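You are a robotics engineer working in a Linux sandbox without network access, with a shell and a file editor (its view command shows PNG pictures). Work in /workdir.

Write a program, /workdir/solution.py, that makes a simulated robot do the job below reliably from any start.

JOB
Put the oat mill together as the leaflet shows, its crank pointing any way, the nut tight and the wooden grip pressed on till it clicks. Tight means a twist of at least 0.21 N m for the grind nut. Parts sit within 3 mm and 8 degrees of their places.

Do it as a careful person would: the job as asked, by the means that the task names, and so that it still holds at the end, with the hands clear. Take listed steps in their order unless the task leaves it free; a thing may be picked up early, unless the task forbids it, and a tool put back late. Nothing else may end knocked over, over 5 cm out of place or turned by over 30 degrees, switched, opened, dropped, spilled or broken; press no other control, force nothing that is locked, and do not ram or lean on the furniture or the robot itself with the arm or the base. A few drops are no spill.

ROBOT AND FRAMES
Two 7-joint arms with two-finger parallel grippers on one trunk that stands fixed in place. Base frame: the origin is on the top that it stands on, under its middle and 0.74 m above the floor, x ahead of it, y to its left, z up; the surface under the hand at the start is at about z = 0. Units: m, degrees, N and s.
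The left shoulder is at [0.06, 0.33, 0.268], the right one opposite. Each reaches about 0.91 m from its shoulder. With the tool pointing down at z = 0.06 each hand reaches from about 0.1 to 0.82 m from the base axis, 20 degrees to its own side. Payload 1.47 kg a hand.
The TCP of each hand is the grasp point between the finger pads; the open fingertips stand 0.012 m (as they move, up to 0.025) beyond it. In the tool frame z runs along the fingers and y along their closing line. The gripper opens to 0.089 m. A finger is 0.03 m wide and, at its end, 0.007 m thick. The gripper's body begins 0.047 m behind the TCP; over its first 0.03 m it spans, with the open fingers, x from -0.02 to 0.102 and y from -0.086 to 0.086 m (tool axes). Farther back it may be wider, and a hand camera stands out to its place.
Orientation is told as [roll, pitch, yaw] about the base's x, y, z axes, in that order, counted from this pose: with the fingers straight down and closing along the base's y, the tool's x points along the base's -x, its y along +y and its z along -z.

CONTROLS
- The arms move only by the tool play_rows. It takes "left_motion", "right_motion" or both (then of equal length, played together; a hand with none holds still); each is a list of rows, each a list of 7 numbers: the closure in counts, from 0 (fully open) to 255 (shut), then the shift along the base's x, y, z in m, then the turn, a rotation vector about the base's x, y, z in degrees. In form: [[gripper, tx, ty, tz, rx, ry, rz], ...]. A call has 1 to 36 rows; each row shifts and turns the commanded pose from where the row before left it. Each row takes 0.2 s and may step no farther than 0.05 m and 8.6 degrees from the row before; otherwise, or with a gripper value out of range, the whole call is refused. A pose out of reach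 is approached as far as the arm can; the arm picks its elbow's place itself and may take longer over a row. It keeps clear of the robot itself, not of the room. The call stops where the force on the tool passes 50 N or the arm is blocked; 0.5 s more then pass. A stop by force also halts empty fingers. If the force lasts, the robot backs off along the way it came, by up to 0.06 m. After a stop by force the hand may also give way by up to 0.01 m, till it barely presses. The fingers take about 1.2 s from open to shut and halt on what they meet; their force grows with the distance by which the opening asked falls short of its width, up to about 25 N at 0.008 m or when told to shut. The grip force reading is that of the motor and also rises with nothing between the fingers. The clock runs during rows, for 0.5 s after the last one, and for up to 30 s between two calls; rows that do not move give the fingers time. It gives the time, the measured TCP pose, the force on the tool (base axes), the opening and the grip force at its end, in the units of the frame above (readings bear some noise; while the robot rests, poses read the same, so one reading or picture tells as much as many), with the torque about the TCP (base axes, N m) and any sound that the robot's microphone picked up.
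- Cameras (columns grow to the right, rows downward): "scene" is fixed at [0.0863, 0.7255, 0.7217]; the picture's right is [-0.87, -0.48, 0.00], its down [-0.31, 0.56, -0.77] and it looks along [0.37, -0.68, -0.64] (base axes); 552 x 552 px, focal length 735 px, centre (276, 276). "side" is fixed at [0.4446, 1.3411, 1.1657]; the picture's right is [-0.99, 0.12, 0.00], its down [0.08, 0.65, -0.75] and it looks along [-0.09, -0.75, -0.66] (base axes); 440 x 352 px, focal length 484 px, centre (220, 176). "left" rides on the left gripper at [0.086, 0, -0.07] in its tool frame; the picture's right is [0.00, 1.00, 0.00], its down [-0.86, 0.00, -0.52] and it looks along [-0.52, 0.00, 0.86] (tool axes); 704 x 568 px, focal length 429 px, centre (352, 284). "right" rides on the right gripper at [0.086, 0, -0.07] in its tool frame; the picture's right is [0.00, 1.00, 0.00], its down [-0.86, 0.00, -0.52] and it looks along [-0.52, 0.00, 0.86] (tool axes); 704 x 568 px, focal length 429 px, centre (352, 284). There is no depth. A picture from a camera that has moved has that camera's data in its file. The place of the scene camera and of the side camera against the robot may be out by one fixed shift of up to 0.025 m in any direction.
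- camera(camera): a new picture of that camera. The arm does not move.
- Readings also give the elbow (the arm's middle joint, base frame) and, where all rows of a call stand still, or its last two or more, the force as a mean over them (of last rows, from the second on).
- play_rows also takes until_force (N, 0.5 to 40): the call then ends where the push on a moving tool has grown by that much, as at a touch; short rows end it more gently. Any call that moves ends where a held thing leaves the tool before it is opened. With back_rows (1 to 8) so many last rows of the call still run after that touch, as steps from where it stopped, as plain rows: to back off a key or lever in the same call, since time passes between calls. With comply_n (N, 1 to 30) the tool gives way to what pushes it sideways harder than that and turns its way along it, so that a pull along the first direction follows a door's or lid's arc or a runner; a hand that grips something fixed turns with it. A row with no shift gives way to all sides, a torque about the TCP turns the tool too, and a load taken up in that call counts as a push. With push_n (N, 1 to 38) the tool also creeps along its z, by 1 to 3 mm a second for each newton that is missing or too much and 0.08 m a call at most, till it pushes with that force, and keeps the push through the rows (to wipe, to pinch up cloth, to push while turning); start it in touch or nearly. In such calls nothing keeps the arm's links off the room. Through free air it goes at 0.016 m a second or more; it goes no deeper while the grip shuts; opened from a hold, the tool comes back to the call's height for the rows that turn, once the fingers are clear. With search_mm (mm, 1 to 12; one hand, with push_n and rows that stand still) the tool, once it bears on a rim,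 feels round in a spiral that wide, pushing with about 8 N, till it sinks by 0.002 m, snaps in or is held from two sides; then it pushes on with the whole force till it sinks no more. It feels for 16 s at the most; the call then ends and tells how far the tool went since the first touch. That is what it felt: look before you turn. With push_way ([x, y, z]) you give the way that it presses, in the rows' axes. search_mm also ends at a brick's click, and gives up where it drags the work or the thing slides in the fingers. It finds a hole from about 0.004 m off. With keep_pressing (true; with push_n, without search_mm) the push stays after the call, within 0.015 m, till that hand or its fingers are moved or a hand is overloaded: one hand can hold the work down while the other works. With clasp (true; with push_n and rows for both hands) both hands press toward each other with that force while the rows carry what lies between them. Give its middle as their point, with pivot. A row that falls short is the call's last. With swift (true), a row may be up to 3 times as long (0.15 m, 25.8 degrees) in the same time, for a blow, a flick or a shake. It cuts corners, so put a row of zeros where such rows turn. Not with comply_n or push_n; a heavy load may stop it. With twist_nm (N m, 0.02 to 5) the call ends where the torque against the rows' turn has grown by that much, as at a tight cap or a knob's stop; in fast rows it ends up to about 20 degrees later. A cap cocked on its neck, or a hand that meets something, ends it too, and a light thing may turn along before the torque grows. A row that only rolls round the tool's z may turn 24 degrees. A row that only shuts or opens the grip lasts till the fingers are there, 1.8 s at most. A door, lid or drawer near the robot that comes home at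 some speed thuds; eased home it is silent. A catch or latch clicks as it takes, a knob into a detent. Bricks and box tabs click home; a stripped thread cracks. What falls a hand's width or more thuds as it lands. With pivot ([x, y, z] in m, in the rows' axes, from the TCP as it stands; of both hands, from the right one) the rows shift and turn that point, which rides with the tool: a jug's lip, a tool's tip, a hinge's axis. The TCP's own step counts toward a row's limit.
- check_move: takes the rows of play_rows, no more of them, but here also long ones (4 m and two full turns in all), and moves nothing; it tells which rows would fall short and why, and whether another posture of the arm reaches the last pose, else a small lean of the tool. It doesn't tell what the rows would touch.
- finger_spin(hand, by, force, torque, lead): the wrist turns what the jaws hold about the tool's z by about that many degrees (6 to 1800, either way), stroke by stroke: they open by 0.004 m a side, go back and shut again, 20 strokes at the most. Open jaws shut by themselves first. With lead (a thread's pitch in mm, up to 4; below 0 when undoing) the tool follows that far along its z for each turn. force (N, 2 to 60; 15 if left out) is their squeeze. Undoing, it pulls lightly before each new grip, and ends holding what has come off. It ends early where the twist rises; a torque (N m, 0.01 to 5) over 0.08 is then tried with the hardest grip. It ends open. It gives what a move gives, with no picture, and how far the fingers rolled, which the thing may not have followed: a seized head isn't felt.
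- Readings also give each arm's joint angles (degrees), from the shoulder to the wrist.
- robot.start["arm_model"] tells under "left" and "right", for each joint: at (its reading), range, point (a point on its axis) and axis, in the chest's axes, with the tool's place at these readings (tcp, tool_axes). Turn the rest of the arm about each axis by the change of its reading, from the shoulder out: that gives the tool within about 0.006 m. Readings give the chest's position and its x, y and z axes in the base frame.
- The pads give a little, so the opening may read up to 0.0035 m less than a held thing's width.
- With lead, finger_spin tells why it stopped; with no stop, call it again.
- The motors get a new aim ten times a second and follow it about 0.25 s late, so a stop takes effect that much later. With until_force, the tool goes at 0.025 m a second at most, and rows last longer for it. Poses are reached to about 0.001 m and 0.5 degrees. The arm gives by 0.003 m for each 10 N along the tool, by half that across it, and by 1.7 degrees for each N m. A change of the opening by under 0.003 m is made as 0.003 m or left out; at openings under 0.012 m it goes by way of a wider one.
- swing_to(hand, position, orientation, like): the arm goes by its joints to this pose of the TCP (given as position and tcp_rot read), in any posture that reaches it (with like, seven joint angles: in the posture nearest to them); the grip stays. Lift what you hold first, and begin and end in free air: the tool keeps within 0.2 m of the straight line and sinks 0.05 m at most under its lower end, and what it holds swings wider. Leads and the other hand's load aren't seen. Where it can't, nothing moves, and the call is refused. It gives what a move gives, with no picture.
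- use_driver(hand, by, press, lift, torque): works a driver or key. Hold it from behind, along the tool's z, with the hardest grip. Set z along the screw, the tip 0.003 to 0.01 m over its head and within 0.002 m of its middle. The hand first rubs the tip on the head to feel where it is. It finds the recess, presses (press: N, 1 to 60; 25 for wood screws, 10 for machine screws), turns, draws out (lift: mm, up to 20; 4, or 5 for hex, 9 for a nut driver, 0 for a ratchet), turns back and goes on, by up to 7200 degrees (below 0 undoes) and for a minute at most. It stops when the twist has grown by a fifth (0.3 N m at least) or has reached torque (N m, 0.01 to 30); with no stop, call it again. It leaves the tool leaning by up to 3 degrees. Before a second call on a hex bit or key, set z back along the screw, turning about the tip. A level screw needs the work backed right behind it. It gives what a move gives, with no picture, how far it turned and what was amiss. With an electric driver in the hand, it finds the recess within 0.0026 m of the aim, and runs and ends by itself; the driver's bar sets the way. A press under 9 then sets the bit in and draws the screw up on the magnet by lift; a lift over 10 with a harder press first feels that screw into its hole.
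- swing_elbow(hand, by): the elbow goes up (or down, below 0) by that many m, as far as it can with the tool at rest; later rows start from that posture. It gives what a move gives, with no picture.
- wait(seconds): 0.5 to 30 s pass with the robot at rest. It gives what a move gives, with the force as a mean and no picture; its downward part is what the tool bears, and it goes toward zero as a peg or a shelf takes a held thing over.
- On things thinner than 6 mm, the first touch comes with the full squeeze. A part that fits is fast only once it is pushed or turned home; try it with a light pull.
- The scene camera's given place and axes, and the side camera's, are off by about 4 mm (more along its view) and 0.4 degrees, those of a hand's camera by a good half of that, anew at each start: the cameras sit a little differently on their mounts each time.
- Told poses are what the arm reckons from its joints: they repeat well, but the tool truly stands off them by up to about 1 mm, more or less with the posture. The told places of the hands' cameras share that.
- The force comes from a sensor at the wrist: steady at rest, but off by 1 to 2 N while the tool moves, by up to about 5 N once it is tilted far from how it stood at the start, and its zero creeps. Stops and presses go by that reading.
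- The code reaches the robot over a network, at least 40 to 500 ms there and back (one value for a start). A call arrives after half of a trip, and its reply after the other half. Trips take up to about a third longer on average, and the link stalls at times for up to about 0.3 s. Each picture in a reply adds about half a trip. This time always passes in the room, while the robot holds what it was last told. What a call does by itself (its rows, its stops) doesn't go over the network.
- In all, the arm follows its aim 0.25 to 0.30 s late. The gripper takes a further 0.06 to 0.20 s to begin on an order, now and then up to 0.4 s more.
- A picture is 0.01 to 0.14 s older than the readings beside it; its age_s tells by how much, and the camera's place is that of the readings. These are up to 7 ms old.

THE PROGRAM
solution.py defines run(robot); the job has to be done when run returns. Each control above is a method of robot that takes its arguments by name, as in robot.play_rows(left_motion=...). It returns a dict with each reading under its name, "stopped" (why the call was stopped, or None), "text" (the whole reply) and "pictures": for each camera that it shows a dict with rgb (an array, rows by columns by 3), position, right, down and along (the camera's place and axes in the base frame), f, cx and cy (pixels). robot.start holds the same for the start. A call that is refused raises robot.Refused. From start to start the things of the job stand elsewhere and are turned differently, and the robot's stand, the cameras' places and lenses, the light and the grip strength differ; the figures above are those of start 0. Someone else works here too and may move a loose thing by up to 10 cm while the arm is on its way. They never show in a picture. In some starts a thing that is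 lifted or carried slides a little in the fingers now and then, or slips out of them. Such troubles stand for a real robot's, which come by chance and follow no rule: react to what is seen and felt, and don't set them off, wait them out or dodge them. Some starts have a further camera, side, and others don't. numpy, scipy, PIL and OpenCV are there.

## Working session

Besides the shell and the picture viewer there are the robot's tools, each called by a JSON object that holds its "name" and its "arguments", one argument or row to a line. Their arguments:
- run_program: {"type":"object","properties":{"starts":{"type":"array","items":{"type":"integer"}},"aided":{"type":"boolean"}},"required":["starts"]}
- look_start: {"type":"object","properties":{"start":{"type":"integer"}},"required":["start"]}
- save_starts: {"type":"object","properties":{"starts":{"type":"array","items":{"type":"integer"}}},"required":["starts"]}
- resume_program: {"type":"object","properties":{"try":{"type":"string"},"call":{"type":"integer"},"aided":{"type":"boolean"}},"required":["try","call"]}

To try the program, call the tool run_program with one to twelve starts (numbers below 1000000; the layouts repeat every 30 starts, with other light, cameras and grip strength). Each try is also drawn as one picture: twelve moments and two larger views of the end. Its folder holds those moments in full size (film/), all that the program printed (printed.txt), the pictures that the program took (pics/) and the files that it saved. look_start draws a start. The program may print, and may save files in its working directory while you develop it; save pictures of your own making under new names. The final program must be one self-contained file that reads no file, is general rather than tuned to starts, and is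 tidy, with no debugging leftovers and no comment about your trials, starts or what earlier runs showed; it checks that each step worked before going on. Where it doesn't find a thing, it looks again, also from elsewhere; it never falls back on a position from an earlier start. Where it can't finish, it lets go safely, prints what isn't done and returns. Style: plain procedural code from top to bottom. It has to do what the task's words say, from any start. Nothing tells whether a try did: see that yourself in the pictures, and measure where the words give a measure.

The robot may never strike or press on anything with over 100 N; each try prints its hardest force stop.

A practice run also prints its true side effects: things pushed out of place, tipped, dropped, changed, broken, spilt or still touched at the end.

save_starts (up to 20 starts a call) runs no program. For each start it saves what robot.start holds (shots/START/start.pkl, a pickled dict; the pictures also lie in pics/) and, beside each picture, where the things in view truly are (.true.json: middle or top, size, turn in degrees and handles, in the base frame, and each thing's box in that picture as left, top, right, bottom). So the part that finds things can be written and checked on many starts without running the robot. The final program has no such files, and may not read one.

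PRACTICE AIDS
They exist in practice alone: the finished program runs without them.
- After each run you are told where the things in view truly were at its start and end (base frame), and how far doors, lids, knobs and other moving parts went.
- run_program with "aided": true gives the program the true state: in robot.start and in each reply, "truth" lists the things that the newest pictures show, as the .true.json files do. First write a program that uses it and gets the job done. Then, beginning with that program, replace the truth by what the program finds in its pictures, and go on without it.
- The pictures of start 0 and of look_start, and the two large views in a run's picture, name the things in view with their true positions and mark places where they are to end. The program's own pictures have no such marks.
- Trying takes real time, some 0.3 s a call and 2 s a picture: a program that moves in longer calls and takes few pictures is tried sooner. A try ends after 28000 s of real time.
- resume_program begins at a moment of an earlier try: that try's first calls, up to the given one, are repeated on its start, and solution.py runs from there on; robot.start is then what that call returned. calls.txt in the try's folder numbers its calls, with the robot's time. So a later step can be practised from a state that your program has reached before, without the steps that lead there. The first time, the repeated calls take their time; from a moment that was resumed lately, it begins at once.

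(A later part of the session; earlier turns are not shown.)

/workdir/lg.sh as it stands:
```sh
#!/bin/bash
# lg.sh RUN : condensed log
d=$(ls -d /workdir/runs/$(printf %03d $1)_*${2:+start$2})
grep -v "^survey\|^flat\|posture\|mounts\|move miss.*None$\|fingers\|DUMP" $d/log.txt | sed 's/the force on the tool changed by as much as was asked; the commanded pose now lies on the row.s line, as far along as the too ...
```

```bash
cd /workdir && ./lg.sh 22 | head -150
```

```text
 picture 1 left t 2.4
 picture 2 left t 6.2
 picture 3 left t 10.1
 picture 4 right t 16.2
 picture 5 right t 19.7
 picture 6 right t 23.5
===== pan t 23.5
 grasp pan left (255, 30) direct True 3.05 of 445
 picture 7 left t 45.8
 look at pan 0.87 [451.68 318.3481 9.9862] [ 0. -0.0001 1. ] -0.0 moved [-0.4589 -0.4928 -0.0876]
 picture 8 left t 50.7
 look at pan 0.89 [451.0464 317.691 9.9751] [ 0.0001 -0.0002 1. ] 0.0 moved [-0.6323 -0.6581 -0.011 ]
 picture 9 left t 58.6
 at grasp None 0.84 [-0.3 -1.1 1.2]
 closed 0.0395 [-1.1 -1.4 1.7] hold [-11.0101 -0. 36.0713] was y -0.24036186274717375
 lifted 0.0395 [-0.3 -1.1 -1.3]
 fitting room 0.0013 lean 29.9
 picture 10 left t 70.7
 picture 11 left t 73.2
 in hand 0.0 0.8 [-0.1523 -0.5681 1.3981] [ 0.2269 -0.6741 0.7673]
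 mill 0.35 [-0.6093 0.4456 0. ] 0.3014343506948563
 aim stand 0.14 [412.8317 -17.6649 0.2125] [-0.336 0.2908 -0.0711] 0.0 0.0
 lower 0.113 None [-1.1 -0.1 -1.3] [413.3895 -17.2759 62.066 ]
 lower 0.011 r7: TOUCH [-1.1 0.1 -1.2] [413.3895 -17.8759 54.466 ]
 SEARCH ['the left tool went since the first touch: [-0.0013, 0.0003, 0.0004]', 'r2: it sank and bears again, or is held from two sides'] [412.0018 -16.9388 19.4958]
 lower 0.0045 r4: TOUCH [-1.3 -0.2 -1.2] [412.3865 -16.7438 18.8428]
 picture 12 left t 104.8
 mill 0.95 [-0.0444 -0.1397 0. ] 0.3824552804227551
 on shaft [(np.float64(0.6), np.float64(18.0)), (np.float64(0.59), np.float64(21.3))]
 look at pan 0.6 [412.2601 -17.4363 17.9777] [-0. -0. 1.] -0.0 moved [ 0.0156 -0.7639 -0.8641]
===== bed t 104.8
 grasp bed left (225, 30) direct True 2.14 of 446
 picture 13 left t 112.6
 look at bed 0.97 [310.9558 206.2816 10.07 ] [0. 0. 1.] 0.0 moved [-0.9846 -0.0841 -0.0205]
 picture 14 left t 118.1
 look at bed 0.98 [310.9372 206.3141 10.2288] [0. 0. 1.] 0.0 moved [-0.0185 0.0326 0.1589]
 picture 15 left t 126.4
 at grasp None 0.96 [-0.4 -1. 1.2]
 closed 0.0557 [-0.9 -0.7 1.8] hold [-4.429 0. 29.5713] was y -0.01596641138577881
 lifted 0.0557 [-0.9 -0.9 0. ]
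 fitting room 0.0081 lean 30.1
 picture 16 left t 139.4
 picture 17 left t 142.8
 in hand 0.0 0.74 [-0.1129 -0.7617 0.6289] [ 0.0508 -0.3146 0.0759]
 in hand 0.15 0.75 [ 0.3722 -0.7177 0.2543] [ 0.0941 -2.0474 1.0534]
 mill 0.75 [-0.2679 -0.0579 0. ] 18.031119644667154
 aim stand 0.55 [412.7284 -17.0567 0.614 ] [0.2091 0.8058 0.3304] 0.0 0.0
 lower 0.011 None [-1.1 0. -0.4] [412.3072 -17.7251 161.4668]
 lower 0.1015 r6: TOUCH [-0.7 -0.6 -0.5] [412.9078 -17.5759 151.1655]
 lower 0.0912 None [-0.8 0.3 -0.8] [412.6552 -17.6761 61.7851]
 lower 0.0088 r8: TOUCH [-1.1 0.1 0.8] [412.6552 -17.7761 56.9851]
 picture 18 left t 167.3
 mill 0.62 [ 8.2792 2.7895 -0. ] 17.973751990680604
 on shaft [(np.float64(0.07), np.float64(56.0)), (np.float64(0.42), np.float64(164.3))]
 on shaft [(np.float64(0.07), np.float64(56.0)), (np.float64(0.42), np.float64(164.3))]
 look at bed 0.53 [ 470.6501 -148.0449 33.3191] [-0.0053 0.8871 -0.4616] -90.0 moved [ 57.9445 -122.2661 -36.8203]
 picture 19 right t 177.4
 on shaft [(np.float64(0.12), np.float64(56.0)), (np.float64(0.13), np.float64(56.1))]
 look at bed 0.37 [ 536.6699 -145.3462 33.3649] [-0.8662 0.0432 -0.4979] 0.0 moved [58.2722 -4.8963 -0.2808]
 picture 20 right t 185.6
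 on shaft [(np.float64(0.0), np.float64(56.0)), (np.float64(0.0), np.float64(56.0))]
 look at bed 0.39 [ 480.6802 -144.8283 35.1907] [ 0.0108 0.8638 -0.5038] -90.0 moved [10.175 3.0069 1.492 ]
 grasp bed right (180, 110) direct False 10.8 of 80
 picture 21 right t 190.8
 on shaft [(np.float64(0.0), np.float64(56.0)), (np.float64(0.0), np.float64(56.0))]
 look at bed 0.44 [541.6696 -90.492 34.779 ] [-0.9019 0.0007 -0.4319] -0.0 moved [52.7751 46.5688 0.2352]
 picture 22 right t 197.8
 on shaft [(np.float64(0.08), np.float64(56.0)), (np.float64(0.21), np.float64(58.2))]
 look at bed 0.44 [ 543.0188 -205.6792 20.9325] [-0.7612 0.0294 0.6478] -179.9 moved [ 2.6153 -114.9291 -4.1292]
 picture 23 right t 205.9
 on shaft [(np.float64(0.08), np.float64(56.0)), (np.float64(0.15), np.float64(58.3))]
 look at bed 0.37 [ 469.5166 -131.1 24.3553] [ 0.0069 -0.8906 0.4547] -90.0 moved [-66.5889 66.2989 1.6844]
 on shaft [(np.float64(0.0), np.float64(56.0)), (np.float64(0.0), np.float64(56.3))]
 look at bed 0.39 [ 518.0075 -169.2313 20.3679] [ 0.746 -0.0271 0.6653] 0.1 moved [-11.4457 35.9396 -0.4068]
 grasp bed right (0, -30) direct True 2.27 of 40
 picture 24 right t 213.0
 on shaft [(np.float64(0.0), np.float64(56.0)), (np.float64(0.0), np.float64(56.0))]
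 look at bed 0.28 [ 518.9125 -169.7149 18.3183] [ 0.7456 -0.0374 0.6654] 0.1 moved [ 0.9008 -0.576 -2.0493]
 on shaft [(np.float64(0.0), np.float64(56.0)), (np.float64(0.0), np.float64(56.3))]
 look at bed 0.36 [ 526.2372 -146.6318 24.2694] [0.8763 0.0177 0.4815] -0.0 moved [ 9.4017 23.0026 2.2469]
 picture 25 right t 221.5
 picture 26 right t 225.1
 picture 27 right t 228.8
 mill 0.55 [-3.2291 -1.2402 -0. ] 17.90844667847912
 on shaft [(np.float64(0.7), np.float64(55.9)), (np.float64(0.68), np.float64(54.9))]
find again bed right (np.float64(0.6991020184592317), (array([ 0.4175, -0.0166, 0.0559]), array([[ 1. , 0. , -0. ],
 [-0. , 1. , -0.0001],
 [ 0. , 0.0001, 1. ]])))
===== sleeve t 228.8
 grasp sleeve right (90, 0) direct True 0.36 of 79
 picture 28 right t 235.9
 look at sleeve 1.0 [ 466.4193 -344.9654 9.99 ] [ 0. -0. 1.] -2.2 moved [-1.6078 0.6825 -0.0225]
 picture 29 right t 240.4
 look at sleeve 1.0 [ 466.5813 -344.8655 10.0256] [ 0. -0. 1.] -1.6 moved [0.1626 0.1 0.0355]
 picture 30 right t 247.7
 at grasp None 0.96 [ 0. 0.1 -0.3]
 closed 0.0141 [ 0.3 0. -0.1] hold [ 0.5096 0. 68.3854] was y 0.2072189382693046
 lifted 0.0141 [ 0.2 0.2 -0.9]
 fitting room 0.004 lean -0.1
swing off stopped (right hand): the held thing left the tool [ -7.1559 -7.4657 28.168 127.8048 4.3029 58.8925 86.7896] [ -8.2 -7.4 27.5 128.4 3.4 58.2 87.8]
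 picture 31 right t 264.6
 picture 32 right t 268.1
 picture 33 right t 271.8
 mill 0.58 [-0.3649 -2.6363 0. ] 18.126856040562235
 on shaft [(np.float64(0.09), np.float64(74.0)), (np.float64(0.09), np.float64(77.2))]
find again sleeve right (np.float64(0.7451476731808686), (array([ 0.5331, -0.2415, 0.0073]), array([[ 0.0511, -0.9973, 0.0522],
 [-0.0124, 0.0516, 0.9986],
 [-0.9986, -0.0517, -0.0097]])))
 picture 34 right t 281.3
 look at sleeve 0.92 [ 529.9277 -239.6117 6.4636] [0.0467 0.9988 0.0148] 146.6 moved [-3.3434 1.8655 -0.0397]
 picture 35 right t 290.9
 look at sleeve 0.61 [ 529.8974 -239.3971 7.0596] [0.051 0.9986 0.011 ] 154.3 moved [0.1125 0.2092 0.4691]
 look at sleeve 0.89 [ 532.6305 -239.5064 6.9527] [0.0441 0.9989 0.0156] 21.7 moved [2.617 0.1088 0.5142]
MISHAP the square drive sleeve is out of reach
 picture 36 right t 298.4
 picture 37 right t 302.1
 picture 38 right t 305.9
 mill 0.61 [-0.1026 -0.0213 0. ] 18.2292986471438
 on shaft [(np.float64(0.1), np.float64(74.0)), (np.float64(0.11), np.float64(77.8))]
find again sleeve right (np.float64(0.4483847373601641), (array([ 0.5293, -0.1835, 0.04 ]), array([[ 0.2502, 0.9665, 0.0578],
 [ 0.538 , -0.0892, -0.8382],
 [-0.8049, 0.2408, -0.5423]])))
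 picture 39 left t 315.7
 picture 40 left t 319.0
 picture 41 left t 322.8
 mill 0.8 [-0.4585 0.6291 0. ] 18.137002652108812
 on shaft [(np.float64(0.0), np.float64(74.0)), (np.float64(0.0), np.float64(74.0))]
find again sleeve left (np.float64(0.4483847373601641), (array([ 0.5293, -0.1835, 0.04 ]), array([[ 0.2502, 0.9665, 0.0578],
 [ 0.538 , -0.0892, -0.8382],
 [-0.8049, 0.2408, -0.5423]])))
 picture 42 right t 332.2
 on shaft [(np.float64(0.0), np.float64(74.0)), (np.float64(0.0), np.float64(74.0))]
 look at sleeve 0.81 [ 535.5814 -172.7278 6.2507] [-0.0465 -0.9989 -0.0008] 20.8 moved [ 2.7597 5.3823 -15.5691]
 picture 43 right t 340.2
 look at sleeve 0.64 [ 535.1063 -172.3996 7.6626] [-0.0456 -0.9989 -0.0109] -0.1 moved [-0.4445 0.3288 1.0716]
MISHAP the square drive sleeve is out of reach
 picture 44 right t 350.6
 picture 45 right t 354.2
 picture 46 right t 358.2
 mill 0.61 [-0.0699 -0.5687 0. ] 18.200301921689118
 on shaft [(np.float64(0.1), np.float64(74.0)), (np.float64(0.11), np.float64(75.8))]
find again sleeve right (np.float64(0.6405348118083858), (array([ 0.532 , -0.2422, 0.0093]), array([[ 0.2182, -0.9759, -0.0065],
 [ 0.0512, 0.0048, 0.9987],
 [-0.9746, -0.2182, 0.051 ]])))
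 picture 47 right t 366.6
 look at sleeve 0.84 [ 530.5147 -240.7575 7.4759] [0.0493 0.9984 0.0275] 21.3 moved [ 0.4282 1.427 -2.6152]
 picture 48 right t 377.0
 look at sleeve 0.81 [ 530.3425 -239.3226 6.807 ] [0.078 0.9968 0.0144] 127.2 moved [ 0.7882 1.3828 -1.1077]
MISHAP the square drive sleeve is out of reach
 picture 49 right t 384.5
```

```bash
cd /workdir && cat src/p0_head.py src/p1_arm.py src/p2_shapes.py
```

```text
"""Puts the oat mill together: pan, bed stone, sleeve, runner stone, hopper, crank, collar, nut, grip."""
import math

import cv2
import numpy as np
from scipy.spatial.transform import Rotation
import os, pickle, time  #DBG

EX, EY, EZ = np.eye(3)
HANDS = ("left", "right")
SIDE = {"left": -1, "right": 1}
TOOL_DOWN = np.diag([-1.0, 1.0, -1.0])
CAMERA_ON_TOOL = np.array([0.086, 0.0, -0.07])
FULL_OPENING = 0.0887


class Trouble(Exception):
    """A step did not work; the text says which."""


# ---------------------------------------------------------------- geometry

def turn(axis, degrees):
    """Rotation matrix about an axis."""
    return Rotation.from_rotvec(unit(axis) * math.radians(degrees)).as_matrix()


def unit(v):
    v = np.asarray(v, float)
    return v / np.maximum(np.linalg.norm(v, axis=-1, keepdims=True), 1e-12)


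def angle_between(a, b):
    return math.degrees(math.acos(np.clip(unit(a) @ unit(b), -1, 1)))


def rotvec(R):
    return Rotation.from_matrix(R).as_rotvec()


def from_rotvec(v):
    return Rotation.from_rotvec(v).as_matrix()


def upright_to(axis):
    """The smallest rotation that takes the vertical to this axis."""
    normal = np.cross(EZ, axis)
    return turn(normal if np.linalg.norm(normal) > 1e-9 else EX, angle_between(EZ, axis))


def heading(v):
    return math.degrees(math.atan2(v[1], v[0]))


def wrap(degrees, period=360.0):
    return (degrees + period / 2) % period - period / 2


def tool_rotation(yaw, lean=0.0):
    """Fingers down; lean tips the hand about its closing line so that the camera rises."""
    return turn(EZ, yaw) @ turn(EY, lean) @ TOOL_DOWN


def compose(a, b):
    """Pose b, given in the frame of pose a. A pose is (position, rotation)."""
    return a[0] + a[1] @ b[0], a[1] @ b[1]


def invert(a):
    return -a[1].T @ a[0], a[1].T


def shifted(pose, shift):
    return pose[0] + np.asarray(shift, float), pose[1]


def nudged(pose, step):
    return pose[0] + step[:3], from_rotvec(step[3:]) @ pose[1]


def difference(pose, reference):
    return np.concatenate([pose[0] - reference[0], rotvec(pose[1] @ reference[1].T)])


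# ---------------------------------------------------------------- the arms' kinematics and clearance

def forward(model, joints):
    """Joint points, joint axes, TCP and tool rotation for each row of joint angles."""
    change = np.radians(np.atleast_2d(joints) - model["at"])
    R = np.tile(np.eye(3), (len(change), 1, 1))
    t = np.tile(model["chest"], (len(change), 1))
    points, axes = [], []
    for j, (axis, point) in enumerate(zip(model["axis"], model["point"])):
        K = np.cross(np.eye(3), axis)
        points.append(R @ point + t)
        axes.append(R @ axis)
        a = change[:, j, None, None]
        R = R @ (np.eye(3) + np.sin(a) * K + (1 - np.cos(a)) * (K @ K))
        t = points[-1] - R @ point
    return np.stack(points, 1), np.stack(axes, 1), R @ model["tcp"] + t, R @ model["tool_axes"].T


def inverse(model, position, rotation, joints, rounds):
    """Least joint change that reaches the poses; also the miss and how far each is from a singular posture."""
    joints = np.array(joints, float)
    for _ in range(rounds):
        points, axes, tcp, R = forward(model, joints)
        miss = np.hstack([position - tcp, 0.2 * rotvec(rotation @ R.transpose(0, 2, 1))])
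        J = np.concatenate([np.cross(axes, tcp[:, None] - points), 0.2 * axes], 2)
        JJ = J.transpose(0, 2, 1) @ J
        step = (J @ np.linalg.solve(JJ + 1e-4 * np.eye(6), miss[..., None]))[..., 0]
        joints += np.degrees(step * np.minimum(1, 0.6 / (np.abs(step).max(1, keepdims=True) + 1e-9)))
    return joints, np.linalg.norm(miss, axis=1), np.sqrt(np.maximum(np.linalg.eigvalsh(JJ)[:, 0], 0))


ARM_RADII = np.array([0.05] * 5 + [0.048] * 5 + [0.05, 0.05, 0.045, 0.043, 0.04, 0.036, 0.036, 0.042, 0.042, 0.04])
UPPER_ARM, WRIST = slice(0, 9), slice(14, 20)


def arm_spheres(hand, points, axes, R):
    """Centres of the spheres that cover an arm, from its foot to its wrist."""
    s = SIDE[hand]
    shoulder, elbow, wrist = points[:, 1], points[:, 3], points[:, 4]
    upper, fore = s * axes[:, 2], s * axes[:, 4]
    at_shoulder, at_elbow, at_wrist = s * axes[:, 1], s * axes[:, 3], s * axes[:, 5]
    centres = [shoulder * [1, 1, k] for k in (0.1, 0.33, 0.55, 0.78, 1)]
    centres += [shoulder + 0.07 * at_shoulder, shoulder + 0.06 * at_shoulder + 0.08 * upper,
                shoulder + 0.14 * upper, shoulder + 0.22 * upper,
                elbow + 0.025 * at_elbow, elbow - 0.07 * at_elbow,
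                wrist - 0.25 * fore - 0.07 * at_elbow, wrist - 0.22 * fore, wrist - 0.16 * fore,
                wrist - 0.11 * fore - 0.015 * at_wrist, wrist - 0.07 * fore - 0.06 * at_wrist,
                wrist - 0.06 * at_wrist, wrist,
                points[:, 6] - 0.11 * R[:, :, 2], points[:, 6] - 0.05 * R[:, :, 2]]
    return np.stack(centres, 1)


def fingertip(opening):
    """How far the fingertips stand beyond the TCP."""
    return math.sqrt(0.055 ** 2 - (opening / 2 - 0.009) ** 2) - 0.03


def hand_spheres(opening):
    """Spheres (x, y, z, radius) that cover the gripper and its camera, in the tool frame."""
    tip, half = fingertip(opening), opening / 2
    balls = [(0.094, 0, -0.085, 0.021), (0.075, 0, -0.099, 0.007), (0.062, 0, -0.107, 0.007),
             (0.049, 0, -0.115, 0.007), (0, 0, -0.072, 0.022), (0, 0, -0.054, 0.007)]
    for s in (-1, 1):
        balls += [(x, s * (half + 0.0035), tip - z, 0.0035)
                  for x in (-0.012, -0.004, 0.004, 0.012) for z in (0.003, 0.011, 0.02, 0.03, 0.04)]
        balls += [(x, s * (half + 0.007), tip - z, 0.006) for x in (-0.005, 0.005) for z in (0.016, 0.027, 0.038)]
        balls += [(0, s * (half + 0.012), tip - 0.05, 0.014), (0, s * (half + 0.03), tip - 0.07, 0.011),
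                  (0, s * max(0.048, half + 0.034), -0.07, 0.011), (0, s * 0.03, -0.075, 0.026),
                  (0, s * 0.02, -0.105, 0.033), (0, s * 0.01, -0.145, 0.042)]
        balls += [(x, s * y, -0.06, 0.012) for x in (-0.013, 0.013) for y in (0.014, 0.042)]
        balls += [(s * (0.022 + 0.0018 * k), 0, -0.052 - 0.009 * k, 0.006) for k in range(6)]
        balls += [(-0.049, s * 0.007, z, 0.012) for z in (-0.092, -0.114)]
    return np.array(balls)


def tube(centre, R, outer, height, inner=-1.0, gap=0.0):
    """A cylinder about the z of R, hollow if inner is given; gap is the distance to keep from it."""
    return {"centre": np.asarray(centre, float), "R": R, "half": np.array([outer, inner, height / 2]),
            "round": True, "gap": gap}


def block(centre, R, size, gap=0.0):
    return {"centre": np.asarray(centre, float), "R": R, "half": np.asarray(size) / 2, "round": False, "gap": gap}


def clearance(centres, radii, solids):
    """For each set of spheres, the least distance to any of the solids."""
    least = np.full(len(centres), 1.0)
    low = centres.min((0, 1)) - 0.1
    high = centres.max((0, 1)) + 0.1
    for solid in solids:
        a, b, c = solid["half"]
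        reach = np.abs(solid["R"]) @ ((a, a, c) if solid["round"] else (a, b, c))
        if np.any(solid["centre"] + reach < low) or np.any(solid["centre"] - reach > high):
            continue
        local = (centres - solid["centre"]) @ solid["R"]
        if solid["round"]:
            r = np.hypot(local[..., 0], local[..., 1])
            out = [np.maximum(r - a, b - r), np.abs(local[..., 2]) - c]
        else:
            out = [np.abs(local[..., k]) - h for k, h in enumerate((a, b, c))]
        distance = np.sqrt(sum(np.maximum(o, 0) ** 2 for o in out)) + np.minimum(np.maximum.reduce(out), 0)
        least = np.minimum(least, (distance - radii).min(1) - solid["gap"])
    return least


def sphere_gap(a, radii_a, b, radii_b):
    squared = (a * a).sum(-1)[:, :, None] + (b * b).sum(-1)[:, None] - 2 * a @ b.transpose(0, 2, 1)
    return (np.sqrt(np.maximum(squared, 0)) - radii_a[:, None] - radii_b).min((1, 2))


def hand_clearance(positions, rotations, balls, solids):
    return clearance(balls[:, :3] @ rotations.transpose(0, 2, 1) + positions[:, None], balls[:, 3], solids)


def other_hand(hand):
    return HANDS[1 - HANDS.index(hand)]


def arm_clearance(world, hand, joints, balls, solids):
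    """Least distance of the arm's links to the solids, and of arm and hand to the robot itself."""
    points, axes, tcp, R = forward(world["model"][hand], joints)
    links = arm_spheres(hand, points, axes, R)
    large = balls[balls[:, 3] > 0.01]
    far_end = np.concatenate([links[:, WRIST], large[:, :3] @ R.transpose(0, 2, 1) + tcp[:, None]], 1)
    far_radii = np.concatenate([ARM_RADII[WRIST], large[:, 3]])
    least = np.minimum(clearance(links[:, 5:], ARM_RADII[5:], solids),
                       sphere_gap(far_end, far_radii, links[:, UPPER_ARM], ARM_RADII[UPPER_ARM]))
    least = np.minimum(least, sphere_gap(far_end[:, 6:], far_radii[6:], links[:, 9:14], ARM_RADII[9:14]))
    other = other_hand(hand)
    points, axes, tcp, R = forward(world["model"][other], joints_of(world, other))
    body = hand_spheres(FULL_OPENING)
    body = body[body[:, 3] > 0.005]
    its = np.concatenate([arm_spheres(other, points, axes, R), (body[:, :3] @ R[0].T + tcp)[None]], 1)
    mine = np.concatenate([links[:, 5:14], far_end], 1)
    return np.minimum(least, sphere_gap(mine, np.concatenate([ARM_RADII[5:14], far_radii]),
                                        its, np.concatenate([ARM_RADII, body[:, 3]])) - 0.01)


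def joint_strain(model, joints):
    """Zero for postures well inside the joint ranges, large near their ends."""
    low, high = model["range"].T
    room = np.minimum(joints - low, high - joints)
    comfort = np.array([40, 35, 40, 20, 40, 30, 45])
    return (np.maximum(1 - room / comfort, 0) ** 2).sum(1) * 4 + 100.0 * (room < comfort * 0.25).any(1)


def posture_seeds(world, hand, position):
    """Starting guesses that cover the elbow's and the wrist's choices."""
    azimuth = SIDE[hand] * heading(position - world["model"][hand]["point"][0])
    return np.array([[azimuth - 0.8 * swivel, -10, swivel, 135, roll, bend, 0]
                     for swivel in (-75, -35, 0, 35, 75)
                     for roll, bend in ((0, 55), (-80, 45), (80, 45), (-110, -25), (110, -25))])


def best_postures(world, hand, routes, costs, balls, solids, count=3):
    """Ranks routes (equally long lists of tool poses) with the posture in which each should begin."""
    model, now = world["model"][hand], joints_of(world, hand)
    seeds = [np.vstack([posture_seeds(world, hand, route[0][0]), now]) for route in routes]
    which = np.repeat(np.arange(len(routes)), len(seeds[0]))
    positions = np.array([[p for p, _ in route] for route in routes])
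    rotations = np.array([[R for _, R in route] for route in routes])
    joints = np.vstack(seeds)
    facing = forward(model, joints)[3].transpose(0, 2, 1) @ rotations[which, 0]
    joints[:, 6] += SIDE[hand] * np.degrees(np.arctan2(facing[:, 1, 0], facing[:, 0, 0]))
    first = joints = wrap(inverse(model, positions[which, 0], rotations[which, 0], joints, 22)[0])
    total = np.asarray(costs, float)[which] + np.abs(first - now) @ np.array([2, 2, 2, 1, 2, 1, 1]) / 900
    worst = np.zeros(len(which))
    for k in range(positions.shape[1]):
        before = joints
        joints, miss, manipulability = inverse(model, positions[which, k], rotations[which, k], joints, 5)
        room = arm_clearance(world, hand, joints, balls, solids)
        strain = joint_strain(model, joints) + (np.maximum(1 - room / 0.04, 0) * 1.5) ** 2
        strain += np.maximum(0.05 - manipulability, 0) * 50 + (joints[:, 2] / 120) ** 2 * 0.4
        strain += 100.0 * ((miss > 0.001) | (room < 0.004) | (np.abs(joints - before).max(1) > 45))
        worst = np.maximum(worst, strain)
        keep = worst < 50
        which, first, joints, total, worst = which[keep], first[keep], joints[keep], total[keep], worst[keep]
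        if not len(which):
            return []
    ranked = []
    for k in np.argsort(total + worst):
        if all(which[k] != index or np.abs(first[k] - q).max() > 40 for _, index, q in ranked):
            ranked.append((total[k] + worst[k], which[k], first[k]))
            if len(ranked) == count:
                break
    return ranked


def joint_path(world, hand, goal, balls, solids):
    """Postures that lead to the goal with room all along the way, or None."""
    model, start = world["model"][hand], joints_of(world, hand)

    def room_along(*stops):
        joints = np.vstack([np.linspace(a, b, 3 + int(np.abs(b - a).max() / 5)) for a, b in zip(stops, stops[1:])])
        _, _, tcp, R = forward(model, joints)
        room = np.minimum(hand_clearance(tcp, R, balls, solids), arm_clearance(world, hand, joints, balls, solids))
        from_ends = np.minimum(np.abs(joints - start).max(1), np.abs(joints - goal).max(1))
        wanted = np.minimum(0.022, min(room[0], room[-1]) - 0.002 + from_ends * 0.0006)
        return (room - wanted).min() >= 0

    if room_along(start, goal):
        return [goal]
    rng = np.random.default_rng(0)
    low, high = model["range"].T
    for spread in (8, 16, 28, 45):
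        for _ in range(30):
            offset = rng.normal(0, spread, 7)
            share = rng.uniform(0, 0.5, 7)
            stops = [np.clip(start + (goal - start) * s + offset, low + 8, high - 8) for s in (share, 1 - share)]
            if room_along(start, *stops, goal):
                return stops + [goal]
    return None


# ---------------------------------------------------------------- moving

def joints_of(world, hand):
    return np.array(world["reading"][hand + "_joint angles"], float)


def tool_pose(world, hand):
    reading = world["reading"]
    R = Rotation.from_euler("xyz", reading[hand + "_tcp_rot"], degrees=True).as_matrix() @ TOOL_DOWN
    return np.array(reading[hand + "_position"], float), R


def force_on(world, hand):
    return np.array(world["reading"][hand + "_force"], float)


def opening_of(world, hand):
    return world["reading"][hand + "_grip_width"]


def play(robot, world, hand, rows, **options):
    """Plays rows and keeps track of the pose that the arm is told to hold; tells why they stopped, if they did."""
    stop, aim = None, world["aim"][hand]
    while rows and not stop:
        reply = robot.play_rows(**{hand + "_motion": rows[:36]}, **options)
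        take_reply(world, reply)
        raw(world, rows[0], len(rows), options)  #DBG
        start, stop, tool = aim[0], reply["stopped"], tool_pose(world, hand)
        for row in rows[:36]:
            aim = nudged(aim, np.array([*row[1:4], *np.radians(row[4:])]))
        if stop:
            way = unit(aim[0] - start)
            aim = start + way * (way @ (tool[0] - start)), aim[1]
        off = difference(aim, tool)
        if "push_n" in options or np.linalg.norm(off[:3]) > 0.003 or np.linalg.norm(off[3:]) > 0.02:
            aim = tool
        world["aim"][hand], rows = aim, rows[36:]
    return stop


def take_reply(world, reply):
    world["reading"] = reply
< truncated lines 342-347 >
...hand])
    shift, spin = change[:3], np.degrees(change[3:])
    count = max(1, math.ceil(np.linalg.norm(shift) / step), math.ceil(np.linalg.norm(spin) / 7))
    row = [world["closure"][hand], *map(float, shift / count), *map(float, spin / count)]
    stop = play(robot, world, hand, [row] * count, **options)
    log("    move miss", (difference(tool_pose(world, hand), pose) * (1000, 1000, 1000, 57, 57, 57)).round(1), stop and stop[:90])  #DBG
    return stop


def swing(robot, world, hand, path):
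    """Follows a list of postures in short swings; tells whether it arrived."""
    model = world["model"][hand]
    for goal in path:
        start = joints_of(world, hand)
        count = math.ceil(np.max(np.abs(goal - start) / (40, 40, 40, 40, 55, 55, 100)))
        for joints in np.linspace(start, goal, count + 1)[1:]:
            _, _, tcp, R = forward(model, joints)
            angles = Rotation.from_matrix(R[0] @ TOOL_DOWN).as_euler("xyz", degrees=True)
            try:
                take_reply(world, robot.swing_to(hand=hand, position=tcp[0].tolist(), orientation=angles.tolist(),
                                                 like=joints.tolist()))
            except robot.Refused as refusal:
                log("swing refused", refusal, joints)  #DBG
                return False
            arrived = np.linalg.norm(tool_pose(world, hand)[0] - tcp[0]) < 0.002
            world["aim"][hand] = (tcp[0], R[0]) if arrived else tool_pose(world, hand)
            raw(world, "swing", (difference(tool_pose(world, hand), (tcp[0], R[0])) * 1000).round(1))  #DBG
            if world["reading"]["stopped"] or np.abs(joints_of(world, hand) - joints).max() > 20:
                log("swing off", world["reading"]["stopped"], joints, joints_of(world, hand))  #DBG
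                return False
    return True


def plan(world, hand, routes, costs, balls, solids):
    """The best route that the arm can reach and follow, as (cost, index, postures that lead to it), or None."""
    order, ranked = np.argsort(costs), []
    for batch in np.split(order[:330], (30, 90, 190)):
        if len(batch) and not (len(ranked) > 2 and ranked[0][0] < costs[batch[0]] + 1.0):
            found = best_postures(world, hand, [routes[k] for k in batch], np.asarray(costs)[batch], balls, solids, 4)
            ranked = sorted(ranked + [(cost, batch[k], posture) for cost, k, posture in found], key=lambda r: r[0])
    for cost, index, posture in ranked[:6]:
        path = joint_path(world, hand, posture, balls, solids)
        log("  posture", hand, round(cost, 2), round(costs[index], 2), posture.round(), "path", path and len(path))  #DBG
        if path:
            return cost, index, path
    return None


def closure_for(opening):
    return int(np.clip(round(255 * (1 - opening / FULL_OPENING)), 0, 255))


def set_fingers(robot, world, hand, opening):
    world["closure"][hand] = closure_for(opening)
    play(robot, world, hand, [[world["closure"][hand], 0, 0, 0, 0, 0, 0]])
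    log("    fingers", opening, world["closure"][hand], opening_of(world, hand))  #DBG


def new_world(robot):
    models = {}
    for hand in HANDS:
        told = robot.start["arm_model"][hand]
        model = {key: np.array(told[key], float) for key in ("at", "range", "point", "axis", "tcp", "tool_axes")}
        model["axis"] = unit(model["axis"])
        model["chest"] = np.array(robot.start["chest position"], float)
        models[hand] = model
    world = {"model": models, "reading": robot.start, "heard": "", "closure": {hand: 0 for hand in HANDS},
             "mount": {hand: (np.zeros(3), np.eye(3)) for hand in HANDS}, "boards": [], "poses": {}, "mill": ["stand"],
             "false leads": {}, "last seen": {}, "fast": set(), "evidence": [], "parked": set(), "held": None}
    world["aim"] = {hand: tool_pose(world, hand) for hand in HANDS}
    return world


def log(*a):  #DBG
    np.set_printoptions(precision=4, suppress=True, linewidth=200)  #DBG
    print(*a, file=open("log.txt", "a"))  #DBG


def raw(world, *a):  #DBG
    print("-----", *a, "\n" + world["reading"]["text"][:1500], file=open("raw.txt", "a"))  #DBG


# ---------------------------------------------------------------- what the things look like
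# A shape is a table of edge samples (point, tangent, the normals of the two faces that meet there,
# whether the edge is sharp, its weight) and a table of samples of round walls, whose outline depends on the view.

def ring(radius, z, below, above, sharp=True, weight=1.0, x=0.0, count=None):
    """A circular edge; below and above are its faces' normals as (outward, upward)."""
    count = count or int(np.clip(radius * 1300, 10, 44))
    a = (np.arange(count) + 0.5) * 2 * np.pi / count
    out = np.stack([np.cos(a), np.sin(a), 0 * a], 1)
    normals = [unit(n[0] * out + n[1] * EZ) for n in (below, above)]
    return np.hstack([radius * out + (x, 0, z), np.cross(EZ, out), *normals, np.tile([sharp, weight], (count, 1))])


def line(a, b, normal, other=None, count=4, weight=1.0):
    """A straight sharp edge."""
    a, b = np.array(a, float), np.array(b, float)
    points = a + ((np.arange(count) + 0.5) / count)[:, None] * (b - a)
    rest = [*unit(b - a), *normal, *(normal if other is None else other), True, weight]
    return np.hstack([points, np.tile(rest, (count, 1))])


def square(half_x, half_y, z, normal, count=3, walls=False):
    corners = [(half_x, half_y, z), (-half_x, half_y, z), (-half_x, -half_y, z), (half_x, -half_y, z)]
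    return np.vstack([line(corners[k], corners[(k + 1) % 4], normal, wall if walls else None, count)
                      for k, wall in enumerate((EY, -EX, -EY, EX))])


def lathe(profile, soft=(), x=0.0, spacing=0.005, weight=1.0):
    """Edges and walls of a turned body; the profile lists (radius, z) upward and soft names its rounded corners."""
    profile = np.array(profile, float)
    steps = np.diff(profile, axis=0)
    normals = [(0, -1), *unit(np.stack([steps[:, 1], -steps[:, 0]], 1)), (0, 1)]
    edges = [ring(r, z, normals[k], normals[k + 1], k not in soft, weight, x) for k, (r, z) in enumerate(profile)]
    walls = []
    for start, step, normal in zip(profile, steps, normals[1:]):
        count = int(round(np.linalg.norm(step) / spacing))
        walls += [(x, *(start + step * (k + 0.5) / count), *normal, weight) for k in range(count)]
    return np.vstack(edges), np.reshape(walls, (-1, 6))


def shape(*pieces):
    """Joins tables of edges and of walls, given alone or in pairs, into a pair."""
    tables = [table for piece in pieces for table in (piece if isinstance(piece, tuple) else [piece])]
    return tuple(np.vstack([np.zeros((0, width))] + [t for t in tables if t.shape[1] == width]) for width in (14, 6))


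def face_ring(radius, z, facing=1, **options):
    """A circle drawn on a face that looks up (1) or down (-1)."""
    return ring(radius, z, (0, facing), (0, facing), **options)


def prism(half_x, half_y, low, high, count):
    uprights = [line((x * half_x, y * half_y, low), (x * half_x, y * half_y, high), x * EX, y * EY, count)
                for x in (-1, 1) for y in (-1, 1)]
    return np.vstack([square(half_x, half_y, high, EZ, walls=True), square(half_x, half_y, low, -EZ, walls=True), *uprights])


def both_faces(make, size, height, **options):
    """A hole's edges on the top and on the bottom face."""
    return np.vstack([make(size, height, 1, **options), make(size, 0, -1, **options)])


def square_hole(half, z, facing):
    return square(half, half, z, facing * EZ, count=4)


def drum(radius, low, high, inner=-1.0, x=0.0):
    return tube((x, 0, (low + high) / 2), np.eye(3), radius, high - low, inner)


def placed(solids, pose, gap=0.0):
    return [dict(solid, centre=pose[0] + pose[1] @ solid["centre"], R=pose[1] @ solid["R"], gap=solid["gap"] + gap)
            for solid in solids]


def outline(form, eyes):
    """Edge points, their tangents and their weights (0 if hidden) as seen from each eye, in the shape's frame."""
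    edges, walls = form
    front = [eyes @ n.T - (n * edges[:, :3]).sum(1) > 0.004 for n in (edges[:, 6:9], edges[:, 9:12])]
    seen = np.where(edges[:, 12] > 0, front[0] | front[1], front[0] ^ front[1]) * edges[:, 13]
    points = [np.broadcast_to(edges[:, :3], (len(eyes), len(edges), 3))]
    tangents = [np.broadcast_to(edges[:, 3:6], points[0].shape)]
    weights = [seen]
    x, r, z, out, up, weight = walls.T
    dx, dy, dz = eyes[:, :1] - x, eyes[:, 1:2] + 0 * x, eyes[:, 2:] - z
    cosine = (out * r - up * dz) / (out * np.hypot(dx, dy) + 1e-9)
    for s in (-1, 1):
        a = np.arctan2(dy, dx) + s * np.arccos(np.clip(cosine, -1, 1))
        c, n = np.cos(a), np.sin(a)
        points.append(np.stack([x + r * c, r * n, z + 0 * c], -1))
        tangents.append(np.stack([-up * c, -up * n, out + 0 * c], -1))
        weights.append((np.abs(cosine) < 0.9) * weight * np.clip(2.5 * np.hypot(dx, dy) / np.sqrt(dx**2 + dy**2 + dz**2), 0, 1))
    return np.concatenate(points, 1), np.concatenate(tangents, 1), np.concatenate(weights, 1)


SHAFT_TIP = 0.170
CRANK_PIN = np.array([0.066, 0, 0.025])
BOARD_SIZE = np.array([0.24, 0.23, 0.01])
BOARD = shape(square(0.12, 0.115, 0.01, EZ, 16))
HOLDERS = [block((0.075, y, 0.015), np.eye(3), (0.041, 0.009, 0.01)) for y in (0.08, 0.021)] + [
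    tube((0.075, -0.07, 0.018), np.eye(3), 0.004, 0.016)]
LEAFLET_SLOPE = unit([0.193, 0, 0.265])
LEAFLET = shape(line((0, -0.21, 0.002), (0, 0.21, 0.002), EZ, count=24),
                *[line((0, y, 0), LEAFLET_SLOPE * 0.16 + y * EY, EZ, count=16) for y in (-0.21, 0.21)])
SHAFT = shape(lathe([(0.004, 0.145), (0.004, 0.1675), (0.003, SHAFT_TIP)], soft=(0, 1), spacing=0.003))
SLEEVE_TOP = shape(square(0.007, 0.007, 0.067, EZ, count=8), prism(0.0069, 0.0069, 0.045, 0.067, 5)[24:])
PIN = shape(lathe([(0.004, 0.007), (0.004, 0.024), (0.003, 0.025)], soft=(0, 1), x=0.066, spacing=0.003))

# Each part stands on the origin of its frame, as it is to sit in the mill. "seat" is its height there, "sides" how
# many turns of it look alike (0: round), "held" the radius and the heights at which the fingers may take it.
PARTS = {
    "stand": {
        "title": "mill stand", "radius": 0.074, "height": 0.016, "sides": 0,
        "form": shape(lathe([(0.074, 0), (0.074, 0.011), (0.070, 0.015)], soft=(1, 2)),
                      lathe([(0.016, 0.018), (0.016, 0.054), (0.0145, 0.056)], soft=(0, 1), spacing=0.008),
                      lathe([(0.004, 0.06), (0.004, 0.165)], soft=(0, 1), spacing=0.012)[1]),
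        "solids": [drum(0.074, 0, 0.018), drum(0.016, 0, 0.056), drum(0.004, 0, SHAFT_TIP)]},
    "pan": {
        "title": "flour pan", "radius": 0.062, "height": 0.026, "sides": 0, "seat": 0.018, "held": (0.02, 0.002, 0.024),
        "form": shape(lathe([(0.059, 0), (0.062, 0.003), (0.062, 0.026)], soft=(1,), spacing=0.008),
                      face_ring(0.02, 0.024), both_faces(face_ring, 0.0167, 0.024)),
        "solids": [drum(0.062, 0, 0.026, 0.06), drum(0.062, 0, 0.002), drum(0.02, 0, 0.024)]},
    "bed": {
        "title": "grey bed stone", "radius": 0.028, "height": 0.018, "sides": 0, "seat": 0.056, "held": (0.028, 0, 0.018),
        "form": shape(lathe([(0.028, 0), (0.028, 0.018)]), both_faces(face_ring, 0.0045, 0.0175, count=12)),
        "solids": [drum(0.028, 0, 0.018)]},
    "sleeve": {
        "title": "square drive sleeve", "radius": 0.01, "height": 0.067, "sides": 4, "seat": 0.074,
        "held": (0.007, 0.04, 0.067),
        "form": shape(prism(0.0069, 0.0069, 0, 0.067, 8), both_faces(face_ring, 0.0045, 0.067, count=12)),
        "solids": [block((0, 0, 0.0335), np.eye(3), (0.014, 0.014, 0.067))]},
    "runner": {
        "title": "beige runner stone", "radius": 0.028, "height": 0.022, "sides": 4, "seat": 0.074,
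        "held": (0.028, 0, 0.022),
        "form": shape(lathe([(0.028, 0), (0.028, 0.022)]), both_faces(square_hole, 0.0074, 0.022)),
        "solids": [drum(0.028, 0, 0.022)]},
    "hopper": {
        "title": "copper hopper", "radius": 0.029, "height": 0.032, "sides": 4, "seat": 0.096,
        "held": (0.029, 0.018, 0.032),
        "form": shape(lathe([(0.021, 0), (0.029, 0.018), (0.029, 0.032)], soft=(1,)), face_ring(0.028, 0.032),
                      both_faces(face_ring, 0.014, 0.032), both_faces(square_hole, 0.0074, 0.032)),
        "solids": [drum(0.022, 0, 0.01), drum(0.026, 0.007, 0.016), drum(0.029, 0.014, 0.032)]},
    "crank": {
        "title": "black crank", "radius": 0.016, "height": 0.016, "sides": 1, "seat": 0.128, "held": (0.016, 0, 0.016),
        "form": shape(lathe([(0.016, 0), (0.016, 0.016)]), both_faces(square_hole, 0.0073, 0.016), PIN,
                      lathe([(0.008, 0), (0.008, 0.007)], x=0.066, weight=0.6),
                      *[line((0.017, s * 0.0068, z), (0.06, s * 0.0068, z), s * EY, f * EZ, 7)
                        for s in (-1, 1) for z, f in ((0.0005, -1), (0.0065, 1))]),
        "solids": [drum(0.016, 0, 0.016), block((0.04, 0, 0.0035), np.eye(3), (0.056, 0.014, 0.007)),
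                   drum(0.008, 0, 0.007, x=0.066), drum(0.004, 0, 0.025, x=0.066)]},
    "collar": {
        "title": "white collar", "radius": 0.012, "height": 0.009, "sides": 0, "seat": 0.144, "held": (0.012, 0, 0.009),
        "form": shape(lathe([(0.012, 0), (0.012, 0.009)], spacing=0.003), both_faces(face_ring, 0.0044, 0.0085, count=12)),
        "solids": [drum(0.012, 0, 0.009)]},
    "nut": {
        "title": "grind nut", "radius": 0.015, "height": 0.015, "sides": 0, "seat": 0.153, "held": (0.015, 0.004, 0.015),
        "form": shape(lathe([(0.0143, 0.004), (0.0143, 0.015)], spacing=0.003), face_ring(0.008, 0, -1, count=20),
                      both_faces(face_ring, 0.004, 0.015, count=12)),
        "solids": [drum(0.008, 0, 0.005), drum(0.015, 0.004, 0.015)]},
    "grip": {
        "title": "wooden grip", "radius": 0.013, "height": 0.032, "sides": 0, "seat": 0.135, "held": (0.013, 0.012, 0.028),
        "form": shape(lathe([(0.01, 0), (0.0131, 0.0115), (0.0131, 0.028), (0.0105, 0.032)], soft=(1, 2), spacing=0.003),
                      face_ring(0.0042, 0.001, -1, count=14), face_ring(0.0055, 0, -1, count=14)),
        "solids": [drum(0.01, 0, 0.012), drum(0.013, 0.01, 0.032)]},
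}
ORDER = ("pan", "bed", "sleeve", "runner", "hopper", "crank", "collar", "nut", "grip")


# Colours against the table's grey, as (lightness, redness, yellowness), and how far they spread.
COLOURS = {
    "stand": ((-33, 88, 6), (50, 25, 20)), "pan": ((0, 0, -2), (70, 16, 14)), "bed": ((0, 2, -3), (40, 9, 9)),
    "sleeve": ((-50, 50, 85), (70, 35, 45)), "runner": ((15, 3, 15), (40, 10, 9)),
    "hopper": ((-95, 90, 42), (80, 35, 25)), "crank": ((-65, 10, 3), (40, 14, 13)),
    "collar": ((25, -5, -5), (40, 11, 10)), "nut": ((-35, 25, 80), (70, 25, 40)),
    "grip": ((-10, 25, 32), (55, 13, 13)), "board": ((0, 21, 28), (45, 11, 10)),
    "cloth": ((-35, -60, 1), (80, 22, 25)), "leaflet": ((30, -2, 2), (30, 10, 10))}
GLEAMING = ("pan", "sleeve", "runner", "collar", "nut", "leaflet")
```

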